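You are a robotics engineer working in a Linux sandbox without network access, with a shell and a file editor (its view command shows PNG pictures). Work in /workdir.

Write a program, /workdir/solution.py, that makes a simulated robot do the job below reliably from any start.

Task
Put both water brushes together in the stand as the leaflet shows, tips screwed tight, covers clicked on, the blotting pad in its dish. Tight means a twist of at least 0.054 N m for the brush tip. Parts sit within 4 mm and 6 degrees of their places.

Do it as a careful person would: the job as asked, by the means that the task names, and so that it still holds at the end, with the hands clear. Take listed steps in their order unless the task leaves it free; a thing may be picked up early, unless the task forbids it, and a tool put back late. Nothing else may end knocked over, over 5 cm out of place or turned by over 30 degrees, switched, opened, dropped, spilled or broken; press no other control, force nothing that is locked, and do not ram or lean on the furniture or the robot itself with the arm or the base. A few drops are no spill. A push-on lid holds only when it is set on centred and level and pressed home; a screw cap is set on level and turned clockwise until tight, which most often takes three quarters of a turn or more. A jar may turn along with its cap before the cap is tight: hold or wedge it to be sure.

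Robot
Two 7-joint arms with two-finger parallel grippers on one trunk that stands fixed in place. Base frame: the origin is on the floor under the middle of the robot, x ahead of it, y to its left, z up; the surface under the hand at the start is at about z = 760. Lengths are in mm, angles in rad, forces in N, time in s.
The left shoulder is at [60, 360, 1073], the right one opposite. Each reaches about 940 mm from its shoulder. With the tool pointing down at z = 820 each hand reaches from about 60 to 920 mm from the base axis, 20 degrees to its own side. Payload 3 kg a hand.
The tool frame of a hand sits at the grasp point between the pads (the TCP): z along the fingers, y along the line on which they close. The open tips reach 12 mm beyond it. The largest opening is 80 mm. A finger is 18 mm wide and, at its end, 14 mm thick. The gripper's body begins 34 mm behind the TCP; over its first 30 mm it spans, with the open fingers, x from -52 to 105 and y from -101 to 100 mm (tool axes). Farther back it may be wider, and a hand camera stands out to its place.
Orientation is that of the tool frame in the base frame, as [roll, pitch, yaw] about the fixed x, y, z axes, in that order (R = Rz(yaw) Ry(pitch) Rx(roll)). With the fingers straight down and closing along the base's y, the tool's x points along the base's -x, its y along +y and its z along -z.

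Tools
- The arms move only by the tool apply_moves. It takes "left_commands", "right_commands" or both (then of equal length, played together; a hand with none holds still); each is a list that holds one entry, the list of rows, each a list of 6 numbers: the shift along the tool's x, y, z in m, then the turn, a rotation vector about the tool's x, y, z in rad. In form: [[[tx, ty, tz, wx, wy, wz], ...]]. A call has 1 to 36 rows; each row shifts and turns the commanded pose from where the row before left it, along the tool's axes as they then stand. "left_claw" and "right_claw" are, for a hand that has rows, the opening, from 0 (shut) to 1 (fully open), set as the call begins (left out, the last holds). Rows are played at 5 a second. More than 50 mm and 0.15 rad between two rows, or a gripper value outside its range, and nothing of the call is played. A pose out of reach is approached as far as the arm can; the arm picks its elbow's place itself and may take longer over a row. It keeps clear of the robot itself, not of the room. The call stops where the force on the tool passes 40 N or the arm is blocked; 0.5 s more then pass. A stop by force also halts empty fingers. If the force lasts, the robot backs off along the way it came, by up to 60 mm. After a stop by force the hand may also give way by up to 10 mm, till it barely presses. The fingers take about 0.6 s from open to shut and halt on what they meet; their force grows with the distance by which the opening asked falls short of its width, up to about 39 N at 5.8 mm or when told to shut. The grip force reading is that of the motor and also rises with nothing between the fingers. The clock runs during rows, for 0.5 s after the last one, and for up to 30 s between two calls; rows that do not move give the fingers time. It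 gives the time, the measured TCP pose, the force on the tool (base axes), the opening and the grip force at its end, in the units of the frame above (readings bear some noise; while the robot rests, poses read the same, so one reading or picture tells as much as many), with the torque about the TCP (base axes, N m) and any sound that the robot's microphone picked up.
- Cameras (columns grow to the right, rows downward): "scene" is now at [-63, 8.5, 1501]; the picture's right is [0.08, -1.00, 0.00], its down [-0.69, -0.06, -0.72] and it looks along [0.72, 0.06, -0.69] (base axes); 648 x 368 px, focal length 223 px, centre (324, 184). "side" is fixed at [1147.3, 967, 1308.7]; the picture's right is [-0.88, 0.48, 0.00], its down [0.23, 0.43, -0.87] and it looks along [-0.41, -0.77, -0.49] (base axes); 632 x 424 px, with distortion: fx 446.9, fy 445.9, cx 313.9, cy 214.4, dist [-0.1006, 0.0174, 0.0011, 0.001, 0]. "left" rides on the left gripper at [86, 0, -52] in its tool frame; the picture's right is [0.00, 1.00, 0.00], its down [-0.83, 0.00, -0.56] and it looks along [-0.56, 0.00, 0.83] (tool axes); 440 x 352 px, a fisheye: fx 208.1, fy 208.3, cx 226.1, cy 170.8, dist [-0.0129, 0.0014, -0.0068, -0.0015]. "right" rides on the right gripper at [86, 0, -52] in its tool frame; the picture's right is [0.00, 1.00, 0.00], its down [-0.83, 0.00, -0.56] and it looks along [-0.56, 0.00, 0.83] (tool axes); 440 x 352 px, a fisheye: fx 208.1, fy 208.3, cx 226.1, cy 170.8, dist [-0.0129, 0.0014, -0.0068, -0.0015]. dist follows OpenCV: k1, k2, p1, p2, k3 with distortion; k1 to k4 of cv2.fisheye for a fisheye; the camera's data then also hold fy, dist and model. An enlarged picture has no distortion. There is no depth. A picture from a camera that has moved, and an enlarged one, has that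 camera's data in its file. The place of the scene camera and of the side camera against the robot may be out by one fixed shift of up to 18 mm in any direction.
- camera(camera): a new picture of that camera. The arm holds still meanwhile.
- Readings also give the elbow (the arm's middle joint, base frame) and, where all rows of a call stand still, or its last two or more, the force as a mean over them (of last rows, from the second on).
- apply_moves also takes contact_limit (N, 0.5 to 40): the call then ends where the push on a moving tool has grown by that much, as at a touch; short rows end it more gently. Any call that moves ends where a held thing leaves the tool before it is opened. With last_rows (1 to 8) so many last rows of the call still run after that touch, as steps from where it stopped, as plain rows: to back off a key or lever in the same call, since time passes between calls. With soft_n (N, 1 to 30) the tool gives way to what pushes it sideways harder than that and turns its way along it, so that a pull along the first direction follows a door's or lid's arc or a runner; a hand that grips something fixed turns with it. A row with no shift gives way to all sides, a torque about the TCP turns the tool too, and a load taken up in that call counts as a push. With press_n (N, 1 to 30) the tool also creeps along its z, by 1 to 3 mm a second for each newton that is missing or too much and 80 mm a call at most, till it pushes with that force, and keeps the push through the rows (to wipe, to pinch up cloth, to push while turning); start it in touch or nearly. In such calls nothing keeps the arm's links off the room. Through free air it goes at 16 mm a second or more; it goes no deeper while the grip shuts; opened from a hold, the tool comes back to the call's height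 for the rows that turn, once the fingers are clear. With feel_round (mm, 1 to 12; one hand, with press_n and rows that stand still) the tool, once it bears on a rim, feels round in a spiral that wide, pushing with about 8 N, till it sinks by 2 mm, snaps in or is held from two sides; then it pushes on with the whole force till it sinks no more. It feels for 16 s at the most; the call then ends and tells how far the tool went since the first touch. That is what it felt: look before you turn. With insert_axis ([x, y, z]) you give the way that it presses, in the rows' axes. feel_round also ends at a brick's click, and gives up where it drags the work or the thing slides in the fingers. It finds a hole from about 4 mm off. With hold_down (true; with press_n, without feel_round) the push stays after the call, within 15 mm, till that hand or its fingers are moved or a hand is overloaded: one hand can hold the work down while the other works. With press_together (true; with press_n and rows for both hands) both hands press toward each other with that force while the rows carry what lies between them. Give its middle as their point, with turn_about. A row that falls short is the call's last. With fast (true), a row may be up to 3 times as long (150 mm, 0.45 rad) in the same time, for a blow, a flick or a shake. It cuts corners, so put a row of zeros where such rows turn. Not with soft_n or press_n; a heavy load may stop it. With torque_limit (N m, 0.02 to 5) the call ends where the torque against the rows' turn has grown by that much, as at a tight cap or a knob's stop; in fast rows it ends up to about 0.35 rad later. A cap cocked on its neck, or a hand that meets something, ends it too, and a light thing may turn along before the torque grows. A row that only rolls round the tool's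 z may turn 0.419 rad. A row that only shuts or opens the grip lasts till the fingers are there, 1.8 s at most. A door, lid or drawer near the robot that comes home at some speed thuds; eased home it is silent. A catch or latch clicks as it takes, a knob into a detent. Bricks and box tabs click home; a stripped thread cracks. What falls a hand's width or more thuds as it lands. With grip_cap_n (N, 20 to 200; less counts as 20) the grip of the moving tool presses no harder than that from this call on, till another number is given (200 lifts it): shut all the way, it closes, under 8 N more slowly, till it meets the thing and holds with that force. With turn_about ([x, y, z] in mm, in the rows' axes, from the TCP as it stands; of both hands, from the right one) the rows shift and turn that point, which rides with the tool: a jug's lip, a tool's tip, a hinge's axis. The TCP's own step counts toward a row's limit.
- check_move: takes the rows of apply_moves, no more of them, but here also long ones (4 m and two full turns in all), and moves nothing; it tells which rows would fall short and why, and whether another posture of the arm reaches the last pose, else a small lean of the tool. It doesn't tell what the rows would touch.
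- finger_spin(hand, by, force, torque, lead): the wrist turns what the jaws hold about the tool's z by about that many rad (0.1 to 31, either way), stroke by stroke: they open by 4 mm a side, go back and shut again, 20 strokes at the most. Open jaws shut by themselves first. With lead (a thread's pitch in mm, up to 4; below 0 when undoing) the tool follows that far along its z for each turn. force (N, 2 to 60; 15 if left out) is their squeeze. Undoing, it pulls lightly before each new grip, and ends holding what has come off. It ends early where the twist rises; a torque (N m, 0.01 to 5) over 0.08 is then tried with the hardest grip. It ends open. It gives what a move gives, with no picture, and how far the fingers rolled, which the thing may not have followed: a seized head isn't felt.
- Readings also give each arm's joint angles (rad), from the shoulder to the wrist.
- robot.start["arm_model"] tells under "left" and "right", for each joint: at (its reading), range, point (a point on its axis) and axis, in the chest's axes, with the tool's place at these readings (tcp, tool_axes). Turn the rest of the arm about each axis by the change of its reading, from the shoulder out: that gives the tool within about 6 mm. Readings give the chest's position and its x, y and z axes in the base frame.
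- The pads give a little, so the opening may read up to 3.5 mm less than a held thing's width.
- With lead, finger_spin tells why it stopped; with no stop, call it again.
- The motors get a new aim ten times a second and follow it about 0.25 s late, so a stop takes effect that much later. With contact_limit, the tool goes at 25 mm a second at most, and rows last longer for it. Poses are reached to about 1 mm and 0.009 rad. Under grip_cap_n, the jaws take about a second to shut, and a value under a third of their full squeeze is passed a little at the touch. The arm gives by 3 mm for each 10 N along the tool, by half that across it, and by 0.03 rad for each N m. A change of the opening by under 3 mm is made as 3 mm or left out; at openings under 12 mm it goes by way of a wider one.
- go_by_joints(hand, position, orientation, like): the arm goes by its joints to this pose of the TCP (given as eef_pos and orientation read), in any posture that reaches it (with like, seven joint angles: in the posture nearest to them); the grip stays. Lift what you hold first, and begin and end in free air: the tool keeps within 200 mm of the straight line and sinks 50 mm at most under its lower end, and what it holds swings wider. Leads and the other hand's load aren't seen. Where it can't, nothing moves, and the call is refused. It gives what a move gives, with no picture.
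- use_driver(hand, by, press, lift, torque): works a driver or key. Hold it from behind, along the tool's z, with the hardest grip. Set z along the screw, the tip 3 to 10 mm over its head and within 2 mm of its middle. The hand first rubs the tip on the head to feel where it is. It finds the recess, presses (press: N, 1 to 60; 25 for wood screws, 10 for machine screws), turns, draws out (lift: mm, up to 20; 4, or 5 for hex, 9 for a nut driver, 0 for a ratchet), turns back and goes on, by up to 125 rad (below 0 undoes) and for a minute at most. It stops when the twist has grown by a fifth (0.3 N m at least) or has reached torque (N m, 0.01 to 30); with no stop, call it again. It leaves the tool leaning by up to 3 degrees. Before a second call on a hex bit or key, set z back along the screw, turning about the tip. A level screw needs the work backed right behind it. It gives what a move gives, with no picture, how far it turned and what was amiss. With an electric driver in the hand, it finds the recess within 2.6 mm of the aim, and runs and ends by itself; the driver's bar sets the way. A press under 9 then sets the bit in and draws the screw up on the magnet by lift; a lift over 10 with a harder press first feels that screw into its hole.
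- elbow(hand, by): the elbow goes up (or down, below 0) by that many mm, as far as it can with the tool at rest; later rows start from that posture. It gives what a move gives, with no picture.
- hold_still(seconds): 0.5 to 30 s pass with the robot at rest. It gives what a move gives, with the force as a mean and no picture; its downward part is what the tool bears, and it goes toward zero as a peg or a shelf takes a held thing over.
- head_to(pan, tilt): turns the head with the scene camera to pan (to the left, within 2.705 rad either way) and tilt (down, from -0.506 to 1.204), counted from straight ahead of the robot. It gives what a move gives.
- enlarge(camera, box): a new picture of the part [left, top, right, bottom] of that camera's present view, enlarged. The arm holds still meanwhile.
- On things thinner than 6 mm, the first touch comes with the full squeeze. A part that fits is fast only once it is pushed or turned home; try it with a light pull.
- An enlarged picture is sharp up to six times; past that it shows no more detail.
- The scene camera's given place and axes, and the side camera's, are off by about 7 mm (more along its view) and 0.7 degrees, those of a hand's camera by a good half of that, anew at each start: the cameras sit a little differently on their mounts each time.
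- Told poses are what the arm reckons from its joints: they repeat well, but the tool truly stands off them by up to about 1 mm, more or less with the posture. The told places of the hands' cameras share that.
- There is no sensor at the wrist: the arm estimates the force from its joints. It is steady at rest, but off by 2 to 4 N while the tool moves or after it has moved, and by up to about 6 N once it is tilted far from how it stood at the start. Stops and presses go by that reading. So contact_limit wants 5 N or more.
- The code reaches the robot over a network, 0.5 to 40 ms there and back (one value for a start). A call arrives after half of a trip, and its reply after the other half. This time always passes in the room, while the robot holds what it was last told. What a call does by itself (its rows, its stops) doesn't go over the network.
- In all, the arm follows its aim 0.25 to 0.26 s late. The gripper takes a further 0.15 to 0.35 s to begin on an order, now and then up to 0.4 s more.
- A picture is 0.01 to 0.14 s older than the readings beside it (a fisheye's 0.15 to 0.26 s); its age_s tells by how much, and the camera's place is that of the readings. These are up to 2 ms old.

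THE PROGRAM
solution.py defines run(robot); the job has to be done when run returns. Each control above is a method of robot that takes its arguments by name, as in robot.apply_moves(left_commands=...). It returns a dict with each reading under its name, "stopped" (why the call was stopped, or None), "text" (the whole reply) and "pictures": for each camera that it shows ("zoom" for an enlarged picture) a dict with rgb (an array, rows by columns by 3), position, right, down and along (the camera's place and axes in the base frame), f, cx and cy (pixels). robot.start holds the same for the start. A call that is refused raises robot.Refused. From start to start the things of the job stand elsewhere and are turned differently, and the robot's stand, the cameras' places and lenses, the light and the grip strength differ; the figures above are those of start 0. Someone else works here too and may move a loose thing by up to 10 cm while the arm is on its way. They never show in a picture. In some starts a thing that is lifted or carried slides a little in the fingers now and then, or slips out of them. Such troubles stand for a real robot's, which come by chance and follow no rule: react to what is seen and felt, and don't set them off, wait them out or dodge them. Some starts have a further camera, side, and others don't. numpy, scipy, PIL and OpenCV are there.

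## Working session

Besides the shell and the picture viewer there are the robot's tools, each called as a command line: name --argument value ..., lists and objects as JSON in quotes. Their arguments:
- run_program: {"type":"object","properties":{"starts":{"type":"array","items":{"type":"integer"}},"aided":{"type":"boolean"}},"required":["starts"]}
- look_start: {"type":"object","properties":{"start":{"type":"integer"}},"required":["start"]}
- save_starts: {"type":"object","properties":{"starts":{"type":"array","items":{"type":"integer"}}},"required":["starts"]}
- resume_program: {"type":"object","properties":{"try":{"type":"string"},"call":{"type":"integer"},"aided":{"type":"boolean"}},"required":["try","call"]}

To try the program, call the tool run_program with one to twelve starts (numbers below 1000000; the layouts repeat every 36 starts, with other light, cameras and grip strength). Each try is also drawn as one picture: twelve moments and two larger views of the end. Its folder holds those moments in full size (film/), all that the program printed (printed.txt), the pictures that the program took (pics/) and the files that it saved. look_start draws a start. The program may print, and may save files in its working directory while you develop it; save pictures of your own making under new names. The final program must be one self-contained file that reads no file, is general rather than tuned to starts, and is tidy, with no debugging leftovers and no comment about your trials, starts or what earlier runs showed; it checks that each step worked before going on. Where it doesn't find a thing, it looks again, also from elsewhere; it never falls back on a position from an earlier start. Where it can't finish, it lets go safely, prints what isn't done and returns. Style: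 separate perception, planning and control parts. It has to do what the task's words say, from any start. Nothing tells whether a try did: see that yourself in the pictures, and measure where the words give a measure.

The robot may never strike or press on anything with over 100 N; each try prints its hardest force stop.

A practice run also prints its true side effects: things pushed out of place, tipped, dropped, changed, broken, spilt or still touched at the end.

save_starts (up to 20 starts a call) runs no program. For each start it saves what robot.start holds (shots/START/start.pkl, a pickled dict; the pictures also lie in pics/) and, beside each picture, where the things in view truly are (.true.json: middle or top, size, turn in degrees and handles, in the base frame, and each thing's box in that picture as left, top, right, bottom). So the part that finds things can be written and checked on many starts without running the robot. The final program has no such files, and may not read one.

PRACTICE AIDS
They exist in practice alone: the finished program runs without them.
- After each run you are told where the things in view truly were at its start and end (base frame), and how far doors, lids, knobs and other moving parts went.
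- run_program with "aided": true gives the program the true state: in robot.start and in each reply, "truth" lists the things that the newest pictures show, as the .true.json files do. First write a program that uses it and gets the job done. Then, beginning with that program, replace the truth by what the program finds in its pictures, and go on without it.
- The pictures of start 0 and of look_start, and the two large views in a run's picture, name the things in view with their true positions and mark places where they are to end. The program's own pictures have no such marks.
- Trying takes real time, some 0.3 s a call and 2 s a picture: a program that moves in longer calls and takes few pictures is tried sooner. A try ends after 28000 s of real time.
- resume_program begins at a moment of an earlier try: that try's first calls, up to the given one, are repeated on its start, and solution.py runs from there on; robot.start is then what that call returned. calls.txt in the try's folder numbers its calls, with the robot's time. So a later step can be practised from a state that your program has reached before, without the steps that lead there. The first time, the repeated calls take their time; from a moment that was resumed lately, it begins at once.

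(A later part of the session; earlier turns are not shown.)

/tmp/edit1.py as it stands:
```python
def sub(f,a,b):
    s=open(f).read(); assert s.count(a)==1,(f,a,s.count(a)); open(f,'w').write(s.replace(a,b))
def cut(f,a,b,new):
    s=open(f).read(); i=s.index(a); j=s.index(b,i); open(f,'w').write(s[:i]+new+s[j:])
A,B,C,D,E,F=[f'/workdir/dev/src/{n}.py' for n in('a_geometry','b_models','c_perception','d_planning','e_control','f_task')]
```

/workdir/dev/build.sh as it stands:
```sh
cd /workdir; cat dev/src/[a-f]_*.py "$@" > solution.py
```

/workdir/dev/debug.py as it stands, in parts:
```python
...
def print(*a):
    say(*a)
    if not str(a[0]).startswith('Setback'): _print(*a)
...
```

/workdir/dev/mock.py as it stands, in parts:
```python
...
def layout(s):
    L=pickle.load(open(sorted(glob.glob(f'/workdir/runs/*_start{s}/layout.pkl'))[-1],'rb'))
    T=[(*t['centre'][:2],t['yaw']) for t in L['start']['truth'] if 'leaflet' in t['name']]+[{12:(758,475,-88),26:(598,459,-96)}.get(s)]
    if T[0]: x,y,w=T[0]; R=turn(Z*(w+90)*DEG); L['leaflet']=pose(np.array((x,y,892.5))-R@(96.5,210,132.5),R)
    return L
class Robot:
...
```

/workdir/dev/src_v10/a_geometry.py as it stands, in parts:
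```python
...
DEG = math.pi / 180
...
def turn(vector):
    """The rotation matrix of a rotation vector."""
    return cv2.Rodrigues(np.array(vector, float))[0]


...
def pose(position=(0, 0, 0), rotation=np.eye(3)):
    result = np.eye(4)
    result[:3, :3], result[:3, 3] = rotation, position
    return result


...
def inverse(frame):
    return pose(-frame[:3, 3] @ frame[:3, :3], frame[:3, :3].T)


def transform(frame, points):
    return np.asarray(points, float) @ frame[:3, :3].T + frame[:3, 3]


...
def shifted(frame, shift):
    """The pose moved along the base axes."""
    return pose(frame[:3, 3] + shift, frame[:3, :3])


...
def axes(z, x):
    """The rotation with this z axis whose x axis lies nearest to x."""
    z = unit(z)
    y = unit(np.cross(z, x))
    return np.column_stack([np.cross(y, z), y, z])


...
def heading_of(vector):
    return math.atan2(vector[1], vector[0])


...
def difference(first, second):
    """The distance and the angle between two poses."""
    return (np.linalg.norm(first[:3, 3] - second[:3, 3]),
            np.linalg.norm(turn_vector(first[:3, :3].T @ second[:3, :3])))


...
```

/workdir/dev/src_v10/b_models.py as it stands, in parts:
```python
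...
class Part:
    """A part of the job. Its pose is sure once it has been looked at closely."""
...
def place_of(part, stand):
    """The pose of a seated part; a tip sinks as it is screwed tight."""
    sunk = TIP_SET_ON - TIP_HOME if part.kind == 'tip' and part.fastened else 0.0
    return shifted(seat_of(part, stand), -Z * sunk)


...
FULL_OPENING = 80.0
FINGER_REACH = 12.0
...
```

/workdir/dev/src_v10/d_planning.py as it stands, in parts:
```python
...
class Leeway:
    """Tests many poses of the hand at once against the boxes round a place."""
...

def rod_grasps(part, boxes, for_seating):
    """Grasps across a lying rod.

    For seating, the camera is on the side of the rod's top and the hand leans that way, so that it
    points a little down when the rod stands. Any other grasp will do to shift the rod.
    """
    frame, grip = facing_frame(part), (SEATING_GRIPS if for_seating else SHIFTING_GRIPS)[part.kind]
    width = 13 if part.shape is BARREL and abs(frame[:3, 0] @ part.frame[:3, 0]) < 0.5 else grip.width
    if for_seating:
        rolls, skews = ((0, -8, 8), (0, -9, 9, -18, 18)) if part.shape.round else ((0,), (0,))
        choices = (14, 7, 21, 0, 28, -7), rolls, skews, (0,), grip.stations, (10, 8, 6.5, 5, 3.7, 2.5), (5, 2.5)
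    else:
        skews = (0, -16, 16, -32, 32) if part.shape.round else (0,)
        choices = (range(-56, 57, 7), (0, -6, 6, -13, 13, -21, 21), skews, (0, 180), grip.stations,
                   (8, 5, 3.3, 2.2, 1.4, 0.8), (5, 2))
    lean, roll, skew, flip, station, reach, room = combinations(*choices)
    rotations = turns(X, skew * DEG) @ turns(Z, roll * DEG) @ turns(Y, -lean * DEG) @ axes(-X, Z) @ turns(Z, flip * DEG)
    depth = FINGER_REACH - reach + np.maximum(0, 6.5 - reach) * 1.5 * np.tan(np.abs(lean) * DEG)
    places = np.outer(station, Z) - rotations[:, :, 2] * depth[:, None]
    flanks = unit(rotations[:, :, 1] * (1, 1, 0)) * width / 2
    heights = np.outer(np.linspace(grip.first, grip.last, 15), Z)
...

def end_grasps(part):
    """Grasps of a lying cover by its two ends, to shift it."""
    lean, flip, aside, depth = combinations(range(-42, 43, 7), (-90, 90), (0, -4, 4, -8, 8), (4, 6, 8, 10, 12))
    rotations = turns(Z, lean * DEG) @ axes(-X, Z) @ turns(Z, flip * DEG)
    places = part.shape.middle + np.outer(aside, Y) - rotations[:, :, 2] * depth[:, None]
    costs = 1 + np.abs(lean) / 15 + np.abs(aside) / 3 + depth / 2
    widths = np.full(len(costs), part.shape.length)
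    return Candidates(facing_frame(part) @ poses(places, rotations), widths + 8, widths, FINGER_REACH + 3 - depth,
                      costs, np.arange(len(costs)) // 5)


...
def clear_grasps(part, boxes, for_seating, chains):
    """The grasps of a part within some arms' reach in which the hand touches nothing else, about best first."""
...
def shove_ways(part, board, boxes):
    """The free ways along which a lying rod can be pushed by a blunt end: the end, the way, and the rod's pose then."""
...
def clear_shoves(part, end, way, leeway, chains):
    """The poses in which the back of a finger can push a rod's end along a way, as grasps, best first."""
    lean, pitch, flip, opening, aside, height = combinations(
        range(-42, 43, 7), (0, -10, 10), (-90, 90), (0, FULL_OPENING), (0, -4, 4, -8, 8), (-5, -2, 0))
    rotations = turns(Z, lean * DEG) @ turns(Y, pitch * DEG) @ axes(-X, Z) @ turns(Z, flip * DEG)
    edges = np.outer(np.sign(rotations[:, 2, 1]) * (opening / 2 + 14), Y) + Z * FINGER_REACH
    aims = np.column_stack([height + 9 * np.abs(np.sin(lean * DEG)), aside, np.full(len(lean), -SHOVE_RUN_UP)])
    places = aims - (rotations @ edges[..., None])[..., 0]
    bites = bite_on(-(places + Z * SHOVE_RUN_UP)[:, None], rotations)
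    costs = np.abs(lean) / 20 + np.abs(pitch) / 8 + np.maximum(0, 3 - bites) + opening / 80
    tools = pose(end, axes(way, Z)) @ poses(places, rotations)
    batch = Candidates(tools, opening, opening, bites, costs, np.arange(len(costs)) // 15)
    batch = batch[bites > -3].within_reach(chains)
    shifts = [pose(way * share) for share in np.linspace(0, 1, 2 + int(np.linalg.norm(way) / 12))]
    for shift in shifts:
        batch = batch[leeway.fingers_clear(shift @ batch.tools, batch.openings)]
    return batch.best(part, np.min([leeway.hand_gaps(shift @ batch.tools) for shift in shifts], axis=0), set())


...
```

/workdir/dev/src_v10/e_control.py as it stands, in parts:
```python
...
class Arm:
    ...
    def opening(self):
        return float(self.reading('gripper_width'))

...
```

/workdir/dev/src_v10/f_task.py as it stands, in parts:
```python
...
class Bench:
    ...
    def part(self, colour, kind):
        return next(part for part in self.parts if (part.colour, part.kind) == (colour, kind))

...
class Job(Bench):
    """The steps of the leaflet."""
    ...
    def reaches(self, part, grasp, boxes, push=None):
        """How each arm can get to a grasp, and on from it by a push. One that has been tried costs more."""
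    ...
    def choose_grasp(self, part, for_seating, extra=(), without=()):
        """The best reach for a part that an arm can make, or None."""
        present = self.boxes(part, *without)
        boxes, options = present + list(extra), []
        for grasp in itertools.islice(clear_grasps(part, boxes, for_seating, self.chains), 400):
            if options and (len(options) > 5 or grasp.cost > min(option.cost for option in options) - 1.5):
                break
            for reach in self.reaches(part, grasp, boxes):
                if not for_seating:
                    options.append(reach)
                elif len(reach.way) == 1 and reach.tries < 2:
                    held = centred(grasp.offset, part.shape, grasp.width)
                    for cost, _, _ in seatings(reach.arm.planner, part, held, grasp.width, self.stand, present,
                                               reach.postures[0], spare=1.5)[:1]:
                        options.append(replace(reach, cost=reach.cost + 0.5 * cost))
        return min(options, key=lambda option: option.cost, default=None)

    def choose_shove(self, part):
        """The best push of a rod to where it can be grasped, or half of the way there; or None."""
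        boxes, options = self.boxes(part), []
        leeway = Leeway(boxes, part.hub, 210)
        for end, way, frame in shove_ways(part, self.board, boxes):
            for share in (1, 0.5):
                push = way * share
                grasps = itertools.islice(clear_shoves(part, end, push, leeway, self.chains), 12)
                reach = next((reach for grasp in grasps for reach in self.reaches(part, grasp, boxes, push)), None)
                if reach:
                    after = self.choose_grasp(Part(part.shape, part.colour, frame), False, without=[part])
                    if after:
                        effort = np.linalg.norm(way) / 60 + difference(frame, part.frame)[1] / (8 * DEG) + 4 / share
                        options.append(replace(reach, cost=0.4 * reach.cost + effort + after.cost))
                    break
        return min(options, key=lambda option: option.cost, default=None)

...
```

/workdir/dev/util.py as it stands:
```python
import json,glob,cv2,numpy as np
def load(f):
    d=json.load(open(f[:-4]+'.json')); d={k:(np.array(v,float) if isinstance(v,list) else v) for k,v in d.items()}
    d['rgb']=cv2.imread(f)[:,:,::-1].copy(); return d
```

View /workdir/runs/047_start21/film.png

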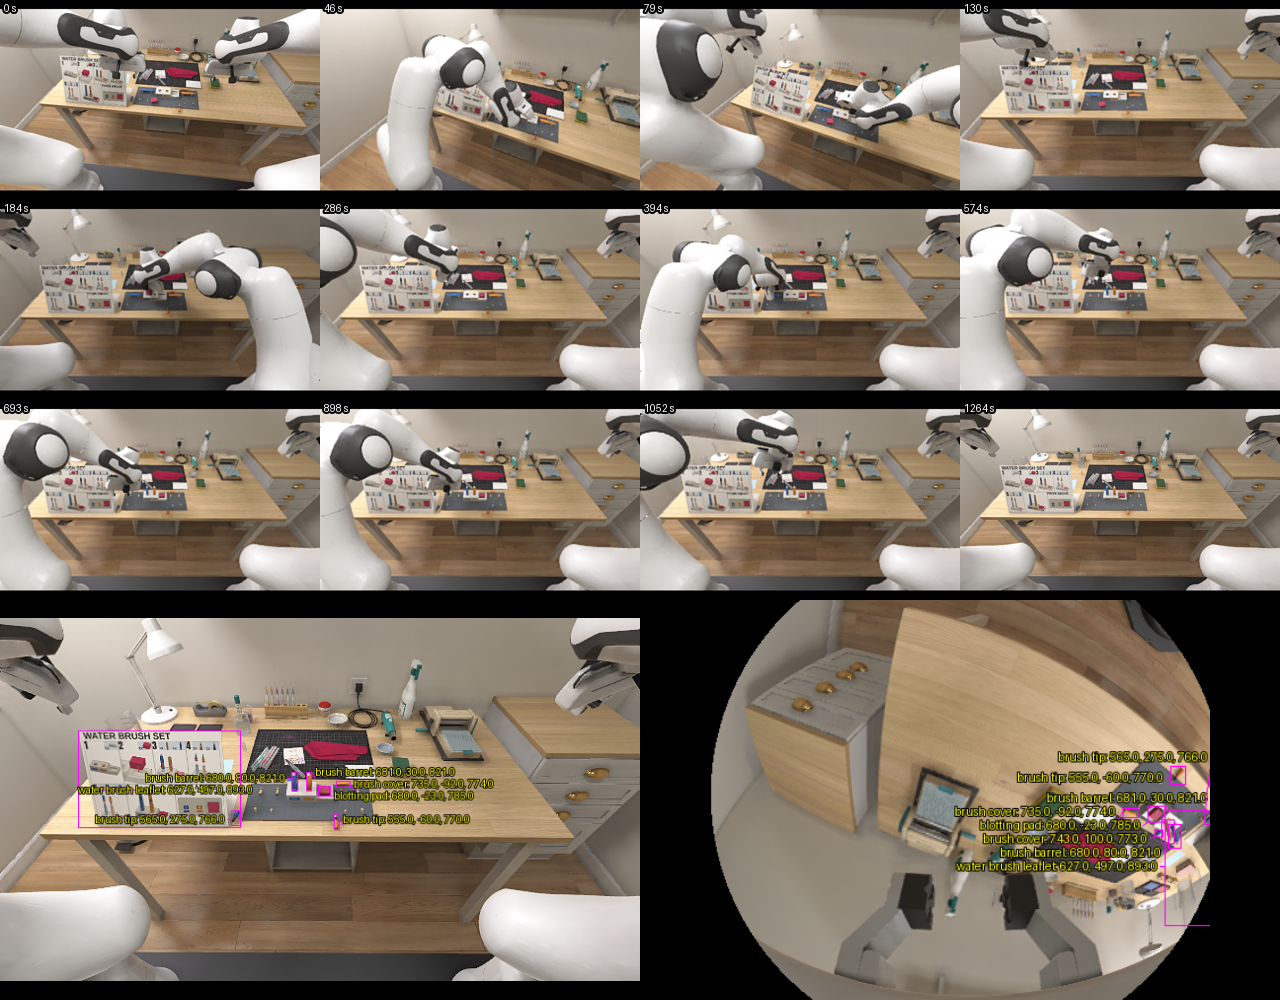

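```bash
cd /workdir && grep -n -A9 "^def leaflet_boxes" dev/src/b_models.py; grep measure_leaflet runs/047_start21/trace.txt runs/042_start21/trace.txt; grep -E "shove|TAKE blue tip|fit trial blue tip.*sup 0.[7-9]" runs/042_start21/trace.txt | cut -c1-200; python3 - <<'EOF'
import pickle,numpy as np,cv2
from PIL import Image
LOG,V=pickle.load(open('/workdir/runs/047_start21/log.pkl','rb'))
ns=[n for n in V if 440<n<510 and V[n]['rgb'].shape[0]==V[n]['rgb'].shape[1]]
print(ns)
Image.fromarray(np.hstack([cv2.resize(V[n]['rgb'],(400,400)) for n in ns])).save('/tmp/m.png')
EOF
sed -n 1,60p dev/mock.py
```

```text
233:def leaflet_boxes(corner):
234-    """The sheet, the space between its struts, and the foot."""
235-    sheet = corner @ LEAFLET_SHEET
236-    return [Box.spanning(sheet, (-6, -4, 0), (7, LEAFLET_WIDTH, LEAFLET_SLANT + 4), overhangs=True),
237-            Box.spanning(sheet, (0, 78, 0), (170, LEAFLET_WIDTH, 240), overhangs=True),
238-            Box.spanning(corner, (0, 0, 0), (LEAFLET_DEPTH, LEAFLET_WIDTH, 2))]
239-
240-
241-def leaflet_outline():
242-    """Points on the edges at the leaflet's right end, and the ways along those edges."""
runs/047_start21/trace.txt:[99 111s] measure_leaflet [627.94 498.81 892.47] -0.0 
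runs/042_start21/trace.txt:[97 111s] measure_leaflet [628.07 498.65 892.47] -0.1 
[454 574s]  fit trial blue tip [595.08 267.59 765.68] hd -177 tilt 100.1 sup 0.95 cov 0.82 d [-0.31  0.48 -1.09] [ 3.22 -0.15  0.05]  true [-0.08 -0.59  0.32] yaw 89.0 tilt 101
[454 574s] choose_shove blue tip left bite 3.1 off [ -1.16   5.99 -60.43] toolz [-0.91  0.37  0.2 ] open 80 cost 2.8/18.6 way [  0. -60.  24.] push [-31.09  -5.08   0.  ] cpu 74.6
[477 640s] shove blue tip [576.22 263.92 767.14] 
[500 668s]  fit trial blue tip [562.24 260.07 765.65] hd -174 tilt 100.6 sup 0.95 cov 0.83 d [-0.71  0.69  0.  ] [-1.84 -0.57 -0.02]  true [-0.24 -0.07  0.35] yaw 94.0 tilt 100
[500 668s] choose_shove blue tip left bite 3.1 off [ -1.71   5.96 -60.42] toolz [-0.91  0.35  0.21] open 80 cost 3.0/17.0 way [  0. -60.  24.] push [-14.69  -3.02   0.  ] cpu 47.2
[519 728s] shove blue tip [560.18 259.01 767.43] 
[541 756s]  fit trial blue tip [546.29 256.62 765.63] hd -173 tilt 100.5 sup 0.96 cov 0.83 d [-1.03  0.55  0.03] [-0.07 -0.49 -0.  ]  true [-0.29 -0.62  0.37] yaw 95.0 tilt 100
[541 756s] choose_shove blue tip left bite 1.7 off [ -1.51 -10.55 -59.95] toolz [-0.92  0.36  0.13] open 80 cost 5.2/14.2 way [  0. -60.  24.] push [-12.   -0.3   0. ] cpu 32.7
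[561 816s] shove blue tip [545.9  258.18 768.25] 
[584 845s]  fit trial blue tip [532.06 260.58 765.6 ] hd 177 tilt 100.1 sup 0.96 cov 0.83 d [-0.57  0.32  0.01] [-2.84 -0.1  -0.02]  true [-0.06 -0.58  0.4 ] yaw 85.0 tilt 100
[584 845s] TAKE blue tip shift right bite 5.5 off [ 7.24  0.07 13.85] toolz [-0.88 -0.01 -0.47] open 20 cost 4.7/6.0 way [ 0.  0. 45.]
[641 929s]  fit trial blue tip [583.79  13.26 771.27] hd 150 tilt 100.1 sup 0.98 cov 0.93 d [-1.44  0.67  0.23] [ 0.41 -0.1   0.01]  true [ 0.21 -0.26  0.73] yaw 58.0 tilt 100
[641 929s] TAKE blue tip fetch right bite 6.5 off [ 5.46 -0.01  8.67] toolz [-0.99  0.   -0.12] open 26 cost 0.6/1.7 way [ 0.  0. 45.]
[454, 464, 499, 509]
"""usage: mock.py [-v] [-seed n] layouts...   kinematic mock with perfect perception"""
exec(open('/workdir/dev/lab.py').read())
import traceback,warnings; warnings.simplefilter('ignore')
ARGS=sys.argv[1:]; VERB='-v' in ARGS; SEED=int(ARGS[ARGS.index('-seed')+1]) if '-seed' in ARGS else 0
if '-seed' in ARGS: del ARGS[ARGS.index('-seed'):ARGS.index('-seed')+2]
W={}; import os; SLIP=float(os.environ.get('SLIP',0))
def layout(s):
    L=pickle.load(open(sorted(glob.glob(f'/workdir/runs/*_start{s}/layout.pkl'))[-1],'rb'))
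    T=[(*t['centre'][:2],t['yaw']) for t in L['start']['truth'] if 'leaflet' in t['name']]+[{12:(758,475,-88),26:(598,459,-96)}.get(s)]
    if T[0]: x,y,w=T[0]; R=turn(Z*(w+90)*DEG); L['leaflet']=pose(np.array((x,y,892.5))-R@(96.5,210,132.5),R)
    return L
class Robot:
    class Refused(Exception): pass
    def __init__(s,L):
        s.start=L['start']; chest=pose(s.start['chest position'],np.array(s.start['chest axes']).T)
        s.ch={k:Chain(s.start['arm_model'][k],chest,1) for k in('left','right')}
        for c in s.ch.values(): c.JOINT_MARGIN=0.02; c.LEAST_ELBOW_BEND=0.47
        s.q={k:np.array(s.start[k+'_joint angles']) for k in s.ch}; s.T={k:s.ch[k].forward(s.q[k])[0][0] for k in s.ch}; s.w={k:80. for k in s.ch}; s.n=0; s.swings=0
    def rep(s,text='',stopped=None):
        s.n+=1; r=dict(text=text,stopped=stopped)
        for k in s.ch: r.update({k+'_eef_pos':s.T[k][:3,3],k+'_orientation':Rotation.from_matrix(s.T[k][:3,:3]).as_euler('xyz'),k+'_joint angles':s.q[k],k+'_gripper_width':s.w[k]})
        if W['held']: k,n,o=W['held']; W['true'][n]=s.T[k]@o
        return r
    def apply_moves(s,**a):
        for k in s.ch:
            if k+'_commands' not in a: continue
            if k+'_claw' in a:
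                s.w[k]=a[k+'_claw']*80
                if s.w[k]==0 and W.get('taking'):
                    n,g=W['taking']; W['was']=(n,W['true'][n]); W['w']=s.w[k]=g.width-1; sh=W['shape'][n]
                    o=nudged(centred(inverse(s.T[k])@W['true'][n],sh,g.width),W['rng'].normal(size=6)*(.4,.1,.4,.004,.02,.004),sh.hub); W['held']=(k,n,o); W['taking']=None
                elif W['held'] and W['held'][0]==k:
                    if s.w[k]==0 and W['rng'].uniform()>=SLIP: s.w[k]=W['w']
                    else: W['held']=None; W['true'][W['was'][0]]=W['was'][1] if s.w[k]==0 else W['true'][W['was'][0]]
            for r in a[k+'_commands'][0]:
                if not any(r): continue
                s.T[k]=s.T[k]@pose(np.array(r[:3])*1000,turn(r[3:]))
                (q,),(ok,)=s.ch[k].solve(s.T[k],s.q[k]); s.q[k]=q
                if not ok: W['notes'].append('SHORT '+'<'.join(f.name for f in traceback.extract_stack()[-8:-4])); break
        return s.rep('snap' if 'press_n' in a else '')
    def go_by_joints(s,hand,position,orientation,like):
        s.T[hand]=pose(position,Rotation.from_euler('xyz',orientation).as_matrix()); s.q[hand]=s.ch[hand].solve(s.T[hand],np.array(like))[0][0]; s.swings+=1; return s.rep()
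    def finger_spin(s,**a): return s.rep(*[('fingers rolled: 6.28 rad',None),('fingers rolled: 0.1 rad','twist')][(W.__setitem__('spins',W.get('spins',-1)+1) or W['spins'])%5>2])
    def hold_still(s,**a): return s.rep()
    head_to=hold_still
class V:
    def __init__(s,f): s.frame=f; s.screens=[]
    eye=property(lambda s:s.frame[:3,3])
Arm.look=lambda s,p:V(s.tool@s.mount)
def hv(s,t,w): s.rest(*s.arms); return V(pose((-60,0,1500)))
Bench.head_view=hv
def noisy(f,sh): return nudged(f,W['rng'].normal(size=6)*(.2,.2,.2,.004,.004,0),sh.hub)
spot_stand=lambda *a:(1,W['stand']); white_balance=lambda *a:None; spot_leaflet=lambda *a:W['leaflet']; open_at_foot=lambda *a:1
def fit_leaflet(v,g):
    if len(v)<2: W['notes'].append(f'leaflet views {len(v)}')
    return Fit(W['leaflet'],1.0)
def fit_mount(v,g):
    if len(v)<5: W['notes'].append(f'cal views {len(v)}')
    return Fit(W['stand'],1.0*(len(v)>2),np.eye(4))
fit_stand=lambda *a,**k:Fit(W['stand'],1.0)
```

View /tmp/m.png

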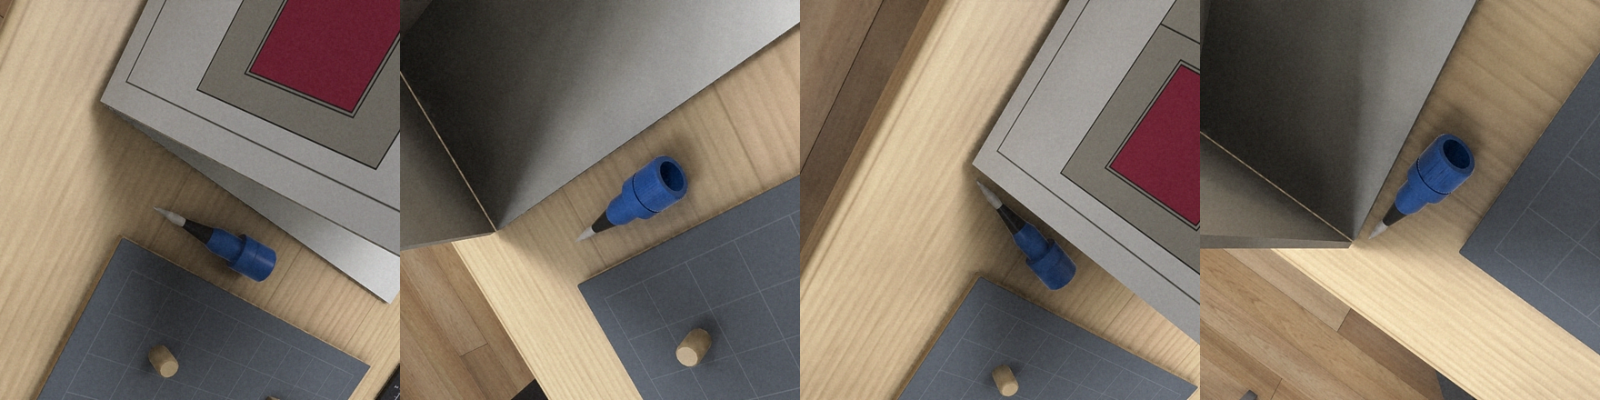

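```bash
cd /workdir && cat dev/lab.py | head -12; cat > /tmp/sh21.py <<'EOF'
import sys; sys.argv=['x']
__name__='m'
exec(open('/workdir/dev/mock.py').read())
L=layout(21); j=Job(Robot(L)); j.stand=j.board=L['stand']; j.leaflet=shifted(L['leaflet'],np.array([1,1.7,0]))
for p in j.parts: p.frame=L['parts'][p.name]; p.sure=True
for p in j.parts[:3]: p.frame=place_of(p,j.stand); p.seated=True
LOG,_=pickle.load(open('/workdir/runs/047_start21/log.pkl','rb'))
fits=[l for l in LOG if l['what']=='fit' and l['kind']=='tip' and l['colour']=='blue' and l['support']>0.8]
p=j.part('blue','tip'); p.frame=fits[1]['frame']; print(p.frame[:3,3],p.hub,j.leaflet[:3,3])
boxes=j.boxes(p); lw=Leeway(boxes,p.hub,210)
for end,way,frame in shove_ways(p,j.board,boxes):
    out=[]
    for share in (1,.5):
        G=list(itertools.islice(clear_shoves(p,end,way*share,lw,j.chains),12))
        R=next((r for g in G for r in j.reaches(p,g,boxes,way*share)),None)
        out.append((len(G),R and round(R.cost,1)))
    a=j.choose_grasp(Part(p.shape,p.colour,frame),False,without=[p])
    print(round(heading_of(way)/DEG),round(np.linalg.norm(way)),out,'after',a and round(a.cost,1))
EOF
export OMP_NUM_THREADS=1 OPENBLAS_NUM_THREADS=1; time python3 /tmp/sh21.py
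```

```text
import glob,pickle,time,json,sys
for _f in sorted(glob.glob('/workdir/dev/src/[a-f]_*.py')): exec(compile(open(_f).read(),_f,'exec'))
exec(open('/workdir/dev/util.py').read())
np.set_printoptions(precision=2,suppress=True,linewidth=200)
def draw(view,things,scale=1,boxes=(),text=''):
    im=cv2.resize(np.clip(view.rgb,0,255).astype(np.uint8)[:,:,::-1],None,fx=scale,fy=scale,interpolation=cv2.INTER_CUBIC)
    for shape,frame in things:
        P,N=shape_outline(shape,boxes)(view,frame)
        for u in view.project(transform(frame,P)): cv2.circle(im,tuple(np.round(((u+.5)*scale-.5)*16).astype(int)),10,(0,255,0),-1,cv2.LINE_AA,4)
    cv2.putText(im,text,(3,14),0,0.45,(0,255,255),1)
    return im
def drawbox(im,view,box,scale=1):
[592.4  268.73 770.43] [577.58 272.42 767.76] [531.5 288.7 760. ]
142 12 [(0, None), (0, None)] after None
142 20 [(0, None), (0, None)] after None
148 12 [(1, None), (1, None)] after None
148 20 [(0, None), (1, None)] after None
154 12 [(1, None), (1, None)] after None
154 20 [(0, None), (1, None)] after None
160 12 [(4, None), (5, None)] after None
166 12 [(6, None), (7, None)] after None
166 20 [(4, None), (6, None)] after None
172 12 [(5, None), (10, None)] after None
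172 20 [(5, None), (8, None)] after None
172 30 [(4, None), (6, None)] after None
178 12 [(9, None), (12, None)] after None
178 20 [(5, None), (11, None)] after None
178 30 [(1, None), (6, None)] after None
-176 12 [(7, None), (10, None)] after None
-176 20 [(5, None), (8, None)] after None
-176 30 [(0, None), (6, None)] after None
-170 12 [(5, None), (9, None)] after None
-170 20 [(4, None), (5, None)] after None
-170 30 [(1, None), (5, None)] after None
real	1m2.165s
user	0m56.130s
sys	0m3.961s
```

```bash
cd /workdir && cat > /tmp/sk21.py <<'EOF'
exec(open('/tmp/sh21.py').read().split('boxes=j.boxes')[0])
s=open('/workdir/dev/src/d_planning.py').read(); s=s[s.index('def rod_grasps'):s.index('def end_grasps')]
for k in (0,1):
    p.frame=fits[k]['frame']
    for sk in (40,48,56,64):
        exec(s.replace('(0, -16, 16, -32, 32)',f'(-{sk},{sk})'))
        G=list(itertools.islice(clear_grasps(p,j.boxes(p),False,j.chains),400))
        a=j.choose_grasp(p,False)
        print(k,sk,len(G),a and (a.arm.side,round(a.cost,1),round(a.grasp.bite,1),a.grasp.opening.round(),inverse(a.grasp.offset)[:3,3],(p.frame@inverse(a.grasp.offset))[:3,1:3].T.ravel(),a.way[0]))
EOF
export OMP_NUM_THREADS=1 OPENBLAS_NUM_THREADS=1; time python3 /tmp/sk21.py
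```

```text
[592.4  268.73 770.43] [577.58 272.42 767.76] [531.5 288.7 760. ]
0 40 0 None
0 48 0 None
0 56 0 None
0 64 0 None
1 40 1 None
1 48 2 None
1 56 0 None
1 64 0 None
real	0m5.369s
user	0m4.659s
sys	0m0.331s
```

```bash
cd /workdir && cat > /tmp/e.py <<'EOF'
exec(open('/tmp/edit1.py').read())
sub(D,'''    """The poses in which the back of a finger can push a rod's end along a way, as grasps, best first."""
''','''    """The poses in which the back of a finger can push a rod's end along a way, as grasps, best first.

    A finger that bears off the end's middle turns the rod aside, the more so the longer the way is.
    """
''')
sub(D,"(0, FULL_OPENING), (0, -4, 4, -8, 8), (-5, -2, 0))","(0, FULL_OPENING), range(-8, 9, 2), (-5, -2, 0))")
sub(D,'''    costs = np.abs(lean) / 20 + np.abs(pitch) / 8 + np.maximum(0, 3 - bites) + opening / 80
''','''    straying = np.abs(aside - FINGER_REACH * rotations[:, 1, 2]) * np.linalg.norm(way) / 20
    costs = np.abs(lean) / 20 + np.abs(pitch) / 8 + np.maximum(0, 3 - bites) + opening / 80 + straying
''')
sub(D,"np.arange(len(costs)) // 15)","np.arange(len(costs)) // 3)")
cut(F,'        for end, way, frame in shove_ways','        return min(options, key=lambda option: option.cost, default=None)\n\n    def last_look','''        for end, way, frame in shove_ways(part, self.board, boxes):
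            after = self.choose_grasp(Part(part.shape, part.colour, frame), False, without=[part])
            for share in (1, 0.5, 0.3) if after else ():
                push = way * share
                grasps = itertools.islice(clear_shoves(part, end, push, leeway, self.chains), 30)
                reach = next((reach for grasp in grasps for reach in self.reaches(part, grasp, boxes, push)), None)
                if reach:
                    effort = np.linalg.norm(way) / 60 + difference(frame, part.frame)[1] / (8 * DEG) + 12 - 8 * share
                    options.append(replace(reach, cost=0.4 * reach.cost + effort + after.cost))
''')
sub(F,"or half of the way there; or None.","or part of the way there; or None.")
EOF
python3 /tmp/e.py; awk 'length>120' dev/src/*.py
cat > /tmp/sh21b.py <<'EOF'
exec(open('/tmp/sh21.py').read().split('boxes=j.boxes')[0])
p.frame=fits[0]['frame']
rng=np.random.default_rng(int(os.environ['S']))
for k in range(7):
    a=j.choose_grasp(p,False)
    print('tip',transform(p.frame,p.shape.middle),round(heading_of(p.frame[:3,2])/DEG),'grasp',a and round(a.cost,1))
    if a and a.cost<14: break
    t=time.process_time(); R=j.choose_shove(p)
    if R is None or a and a.cost<R.cost: print('no shove'); break
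    T=inverse(pose(p.frame[:3,3],axes(R.push,Z)))@p.frame@inverse(R.grasp.offset)
    oc=T[1,3]
    f=p.frame; sw=math.remainder(heading_of(R.push)-heading_of(f[:3,2]),math.pi); e=f[:3,3]
    print('  push',R.push,'swerve',round(sw/DEG),'off-centre',round(oc,1),'toolz',T[:3,2],'cost',round(R.grasp.cost,1),round(R.cost,1),'cpu',round(time.process_time()-t),flush=True)
    n=np.linalg.norm(R.push)
    p.frame=pose(e+R.push*(1+1/n),turn(Z*(sw+(0.1*oc*n+rng.normal()*n/10)*DEG)))@pose(-e)@f
EOF
export OMP_NUM_THREADS=1 OPENBLAS_NUM_THREADS=1; (S=1 timeout 560 python3 /tmp/sh21b.py > /tmp/s1.txt 2>&1 &); S=2 timeout 560 python3 /tmp/sh21b.py; sleep 10; cat /tmp/s1.txt
```

```text
[592.4  268.73 770.43] [577.58 272.42 767.76] [531.5 288.7 760. ]
tip [595.31 267.41 765.89] -177 grasp None
  push [-31.12  -4.89   0.  ] swerve 6 off-centre 0.4 toolz [-0.88  0.47  0.  ] cost 4.8 19.0 cpu 87
tip [563.66 258.61 765.89] -169 grasp 25.5
  push [-12.93  -3.87   0.  ] swerve 6 off-centre -0.3 toolz [-0.93  0.36  0.  ] cost 3.2 16.3 cpu 65
tip [550.31 252.12 765.89] -164 grasp 19.9
  push [-19.96  -1.24   0.  ] swerve -12 off-centre -1.6 toolz [-0.88  0.47  0.  ] cost 11.0 17.7 cpu 52
tip [528.32 258.59 765.89] 179 grasp 7.6
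[592.4  268.73 770.43] [577.58 272.42 767.76] [531.5 288.7 760. ]
tip [595.31 267.41 765.89] -177 grasp None
  push [-31.12  -4.89   0.  ] swerve 6 off-centre 0.4 toolz [-0.88  0.47  0.  ] cost 4.8 19.0 cpu 86
tip [563.7  258.37 765.89] -169 grasp 25.5
  push [-12.9   -3.99   0.  ] swerve 6 off-centre -0.3 toolz [-0.93  0.36  0.  ] cost 3.3 16.3 cpu 65
tip [550.67 250.92 765.89] -162 grasp 19.9
  push [-19.89  -2.05   0.  ] swerve -12 off-centre 0.4 toolz [-0.88  0.47  0.  ] cost 7.1 13.8 cpu 38
tip [528.65 253.82 765.89] -173 grasp 3.8
```

```bash
cd /workdir && export OMP_NUM_THREADS=1 OPENBLAS_NUM_THREADS=1; sh dev/build.sh dev/debug.py; (timeout 570 python3 dev/mock.py 1 3 4 5 > /tmp/m0.txt 2>&1 &) ; timeout 570 python3 dev/mock.py 10 13 24 12 6 > /tmp/m1.txt 2>&1; sleep 30; cat /tmp/m0.txt /tmp/m1.txt | sort -n | cut -c1-220
```

```text
1  cpu 98 sw 635 mpadR0 bcov>>L3[ -0. -12.] bcov*L11 bbar*L-0 bbarR2 obar*R2 obarR2 btipL0 otip*R4 otipR1 bcovR1 ocovL1 | Done.
3  cpu 67 sw 565 mpadL2 btip>>L19[-2. 28.] btip>>L23[-8. 44.] btip*L7b2.2 bbarL0 obarR0 btipR1 otipL4 bcovL1 ocovL3 | Done.
4  cpu 113 sw 579 mpadR0 btip>>L8[-11.  16.] bbarL1 obarR0 btip*R2 btipR1 otipL0 bcovR1 ocovR4 | Done.
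6  cpu 20 sw 491 mpadR0 bbarL3 obarR0 btip*L11b2.4~ btipR0 otipR0 bcovL2 ocovR2 | Done.
10  cpu 77 sw 444 mpadR1 bbarL1 obarR0 btipR0 otip>>R0[ 4. 11.] otipL4 bcovL2 ocovL0 | Done.
12  cpu 98 sw 520 mpadR0 bbar*L-0 bbarR2 obarR0 btip*L10b2.2~ btipR1 otipL0 bcovL1 ocovR1 | Done.
13  cpu 33 sw 640 mpadR0 otip>>R5[-7. 10.] otip*L12b1.4 btip*L6b2.2 bbar*L-0 bbarL2 obarR0 btipR1 otipL1 bcovR1 ocovR1 | Done.
24  cpu 60 sw 579 bcov*L0 mpadL0 otip>>R10[-18. -10.] ocov*L6 bbarL0 obarR0 btipR1 otipR0 bcovR1 ocovR1 | Done.
```

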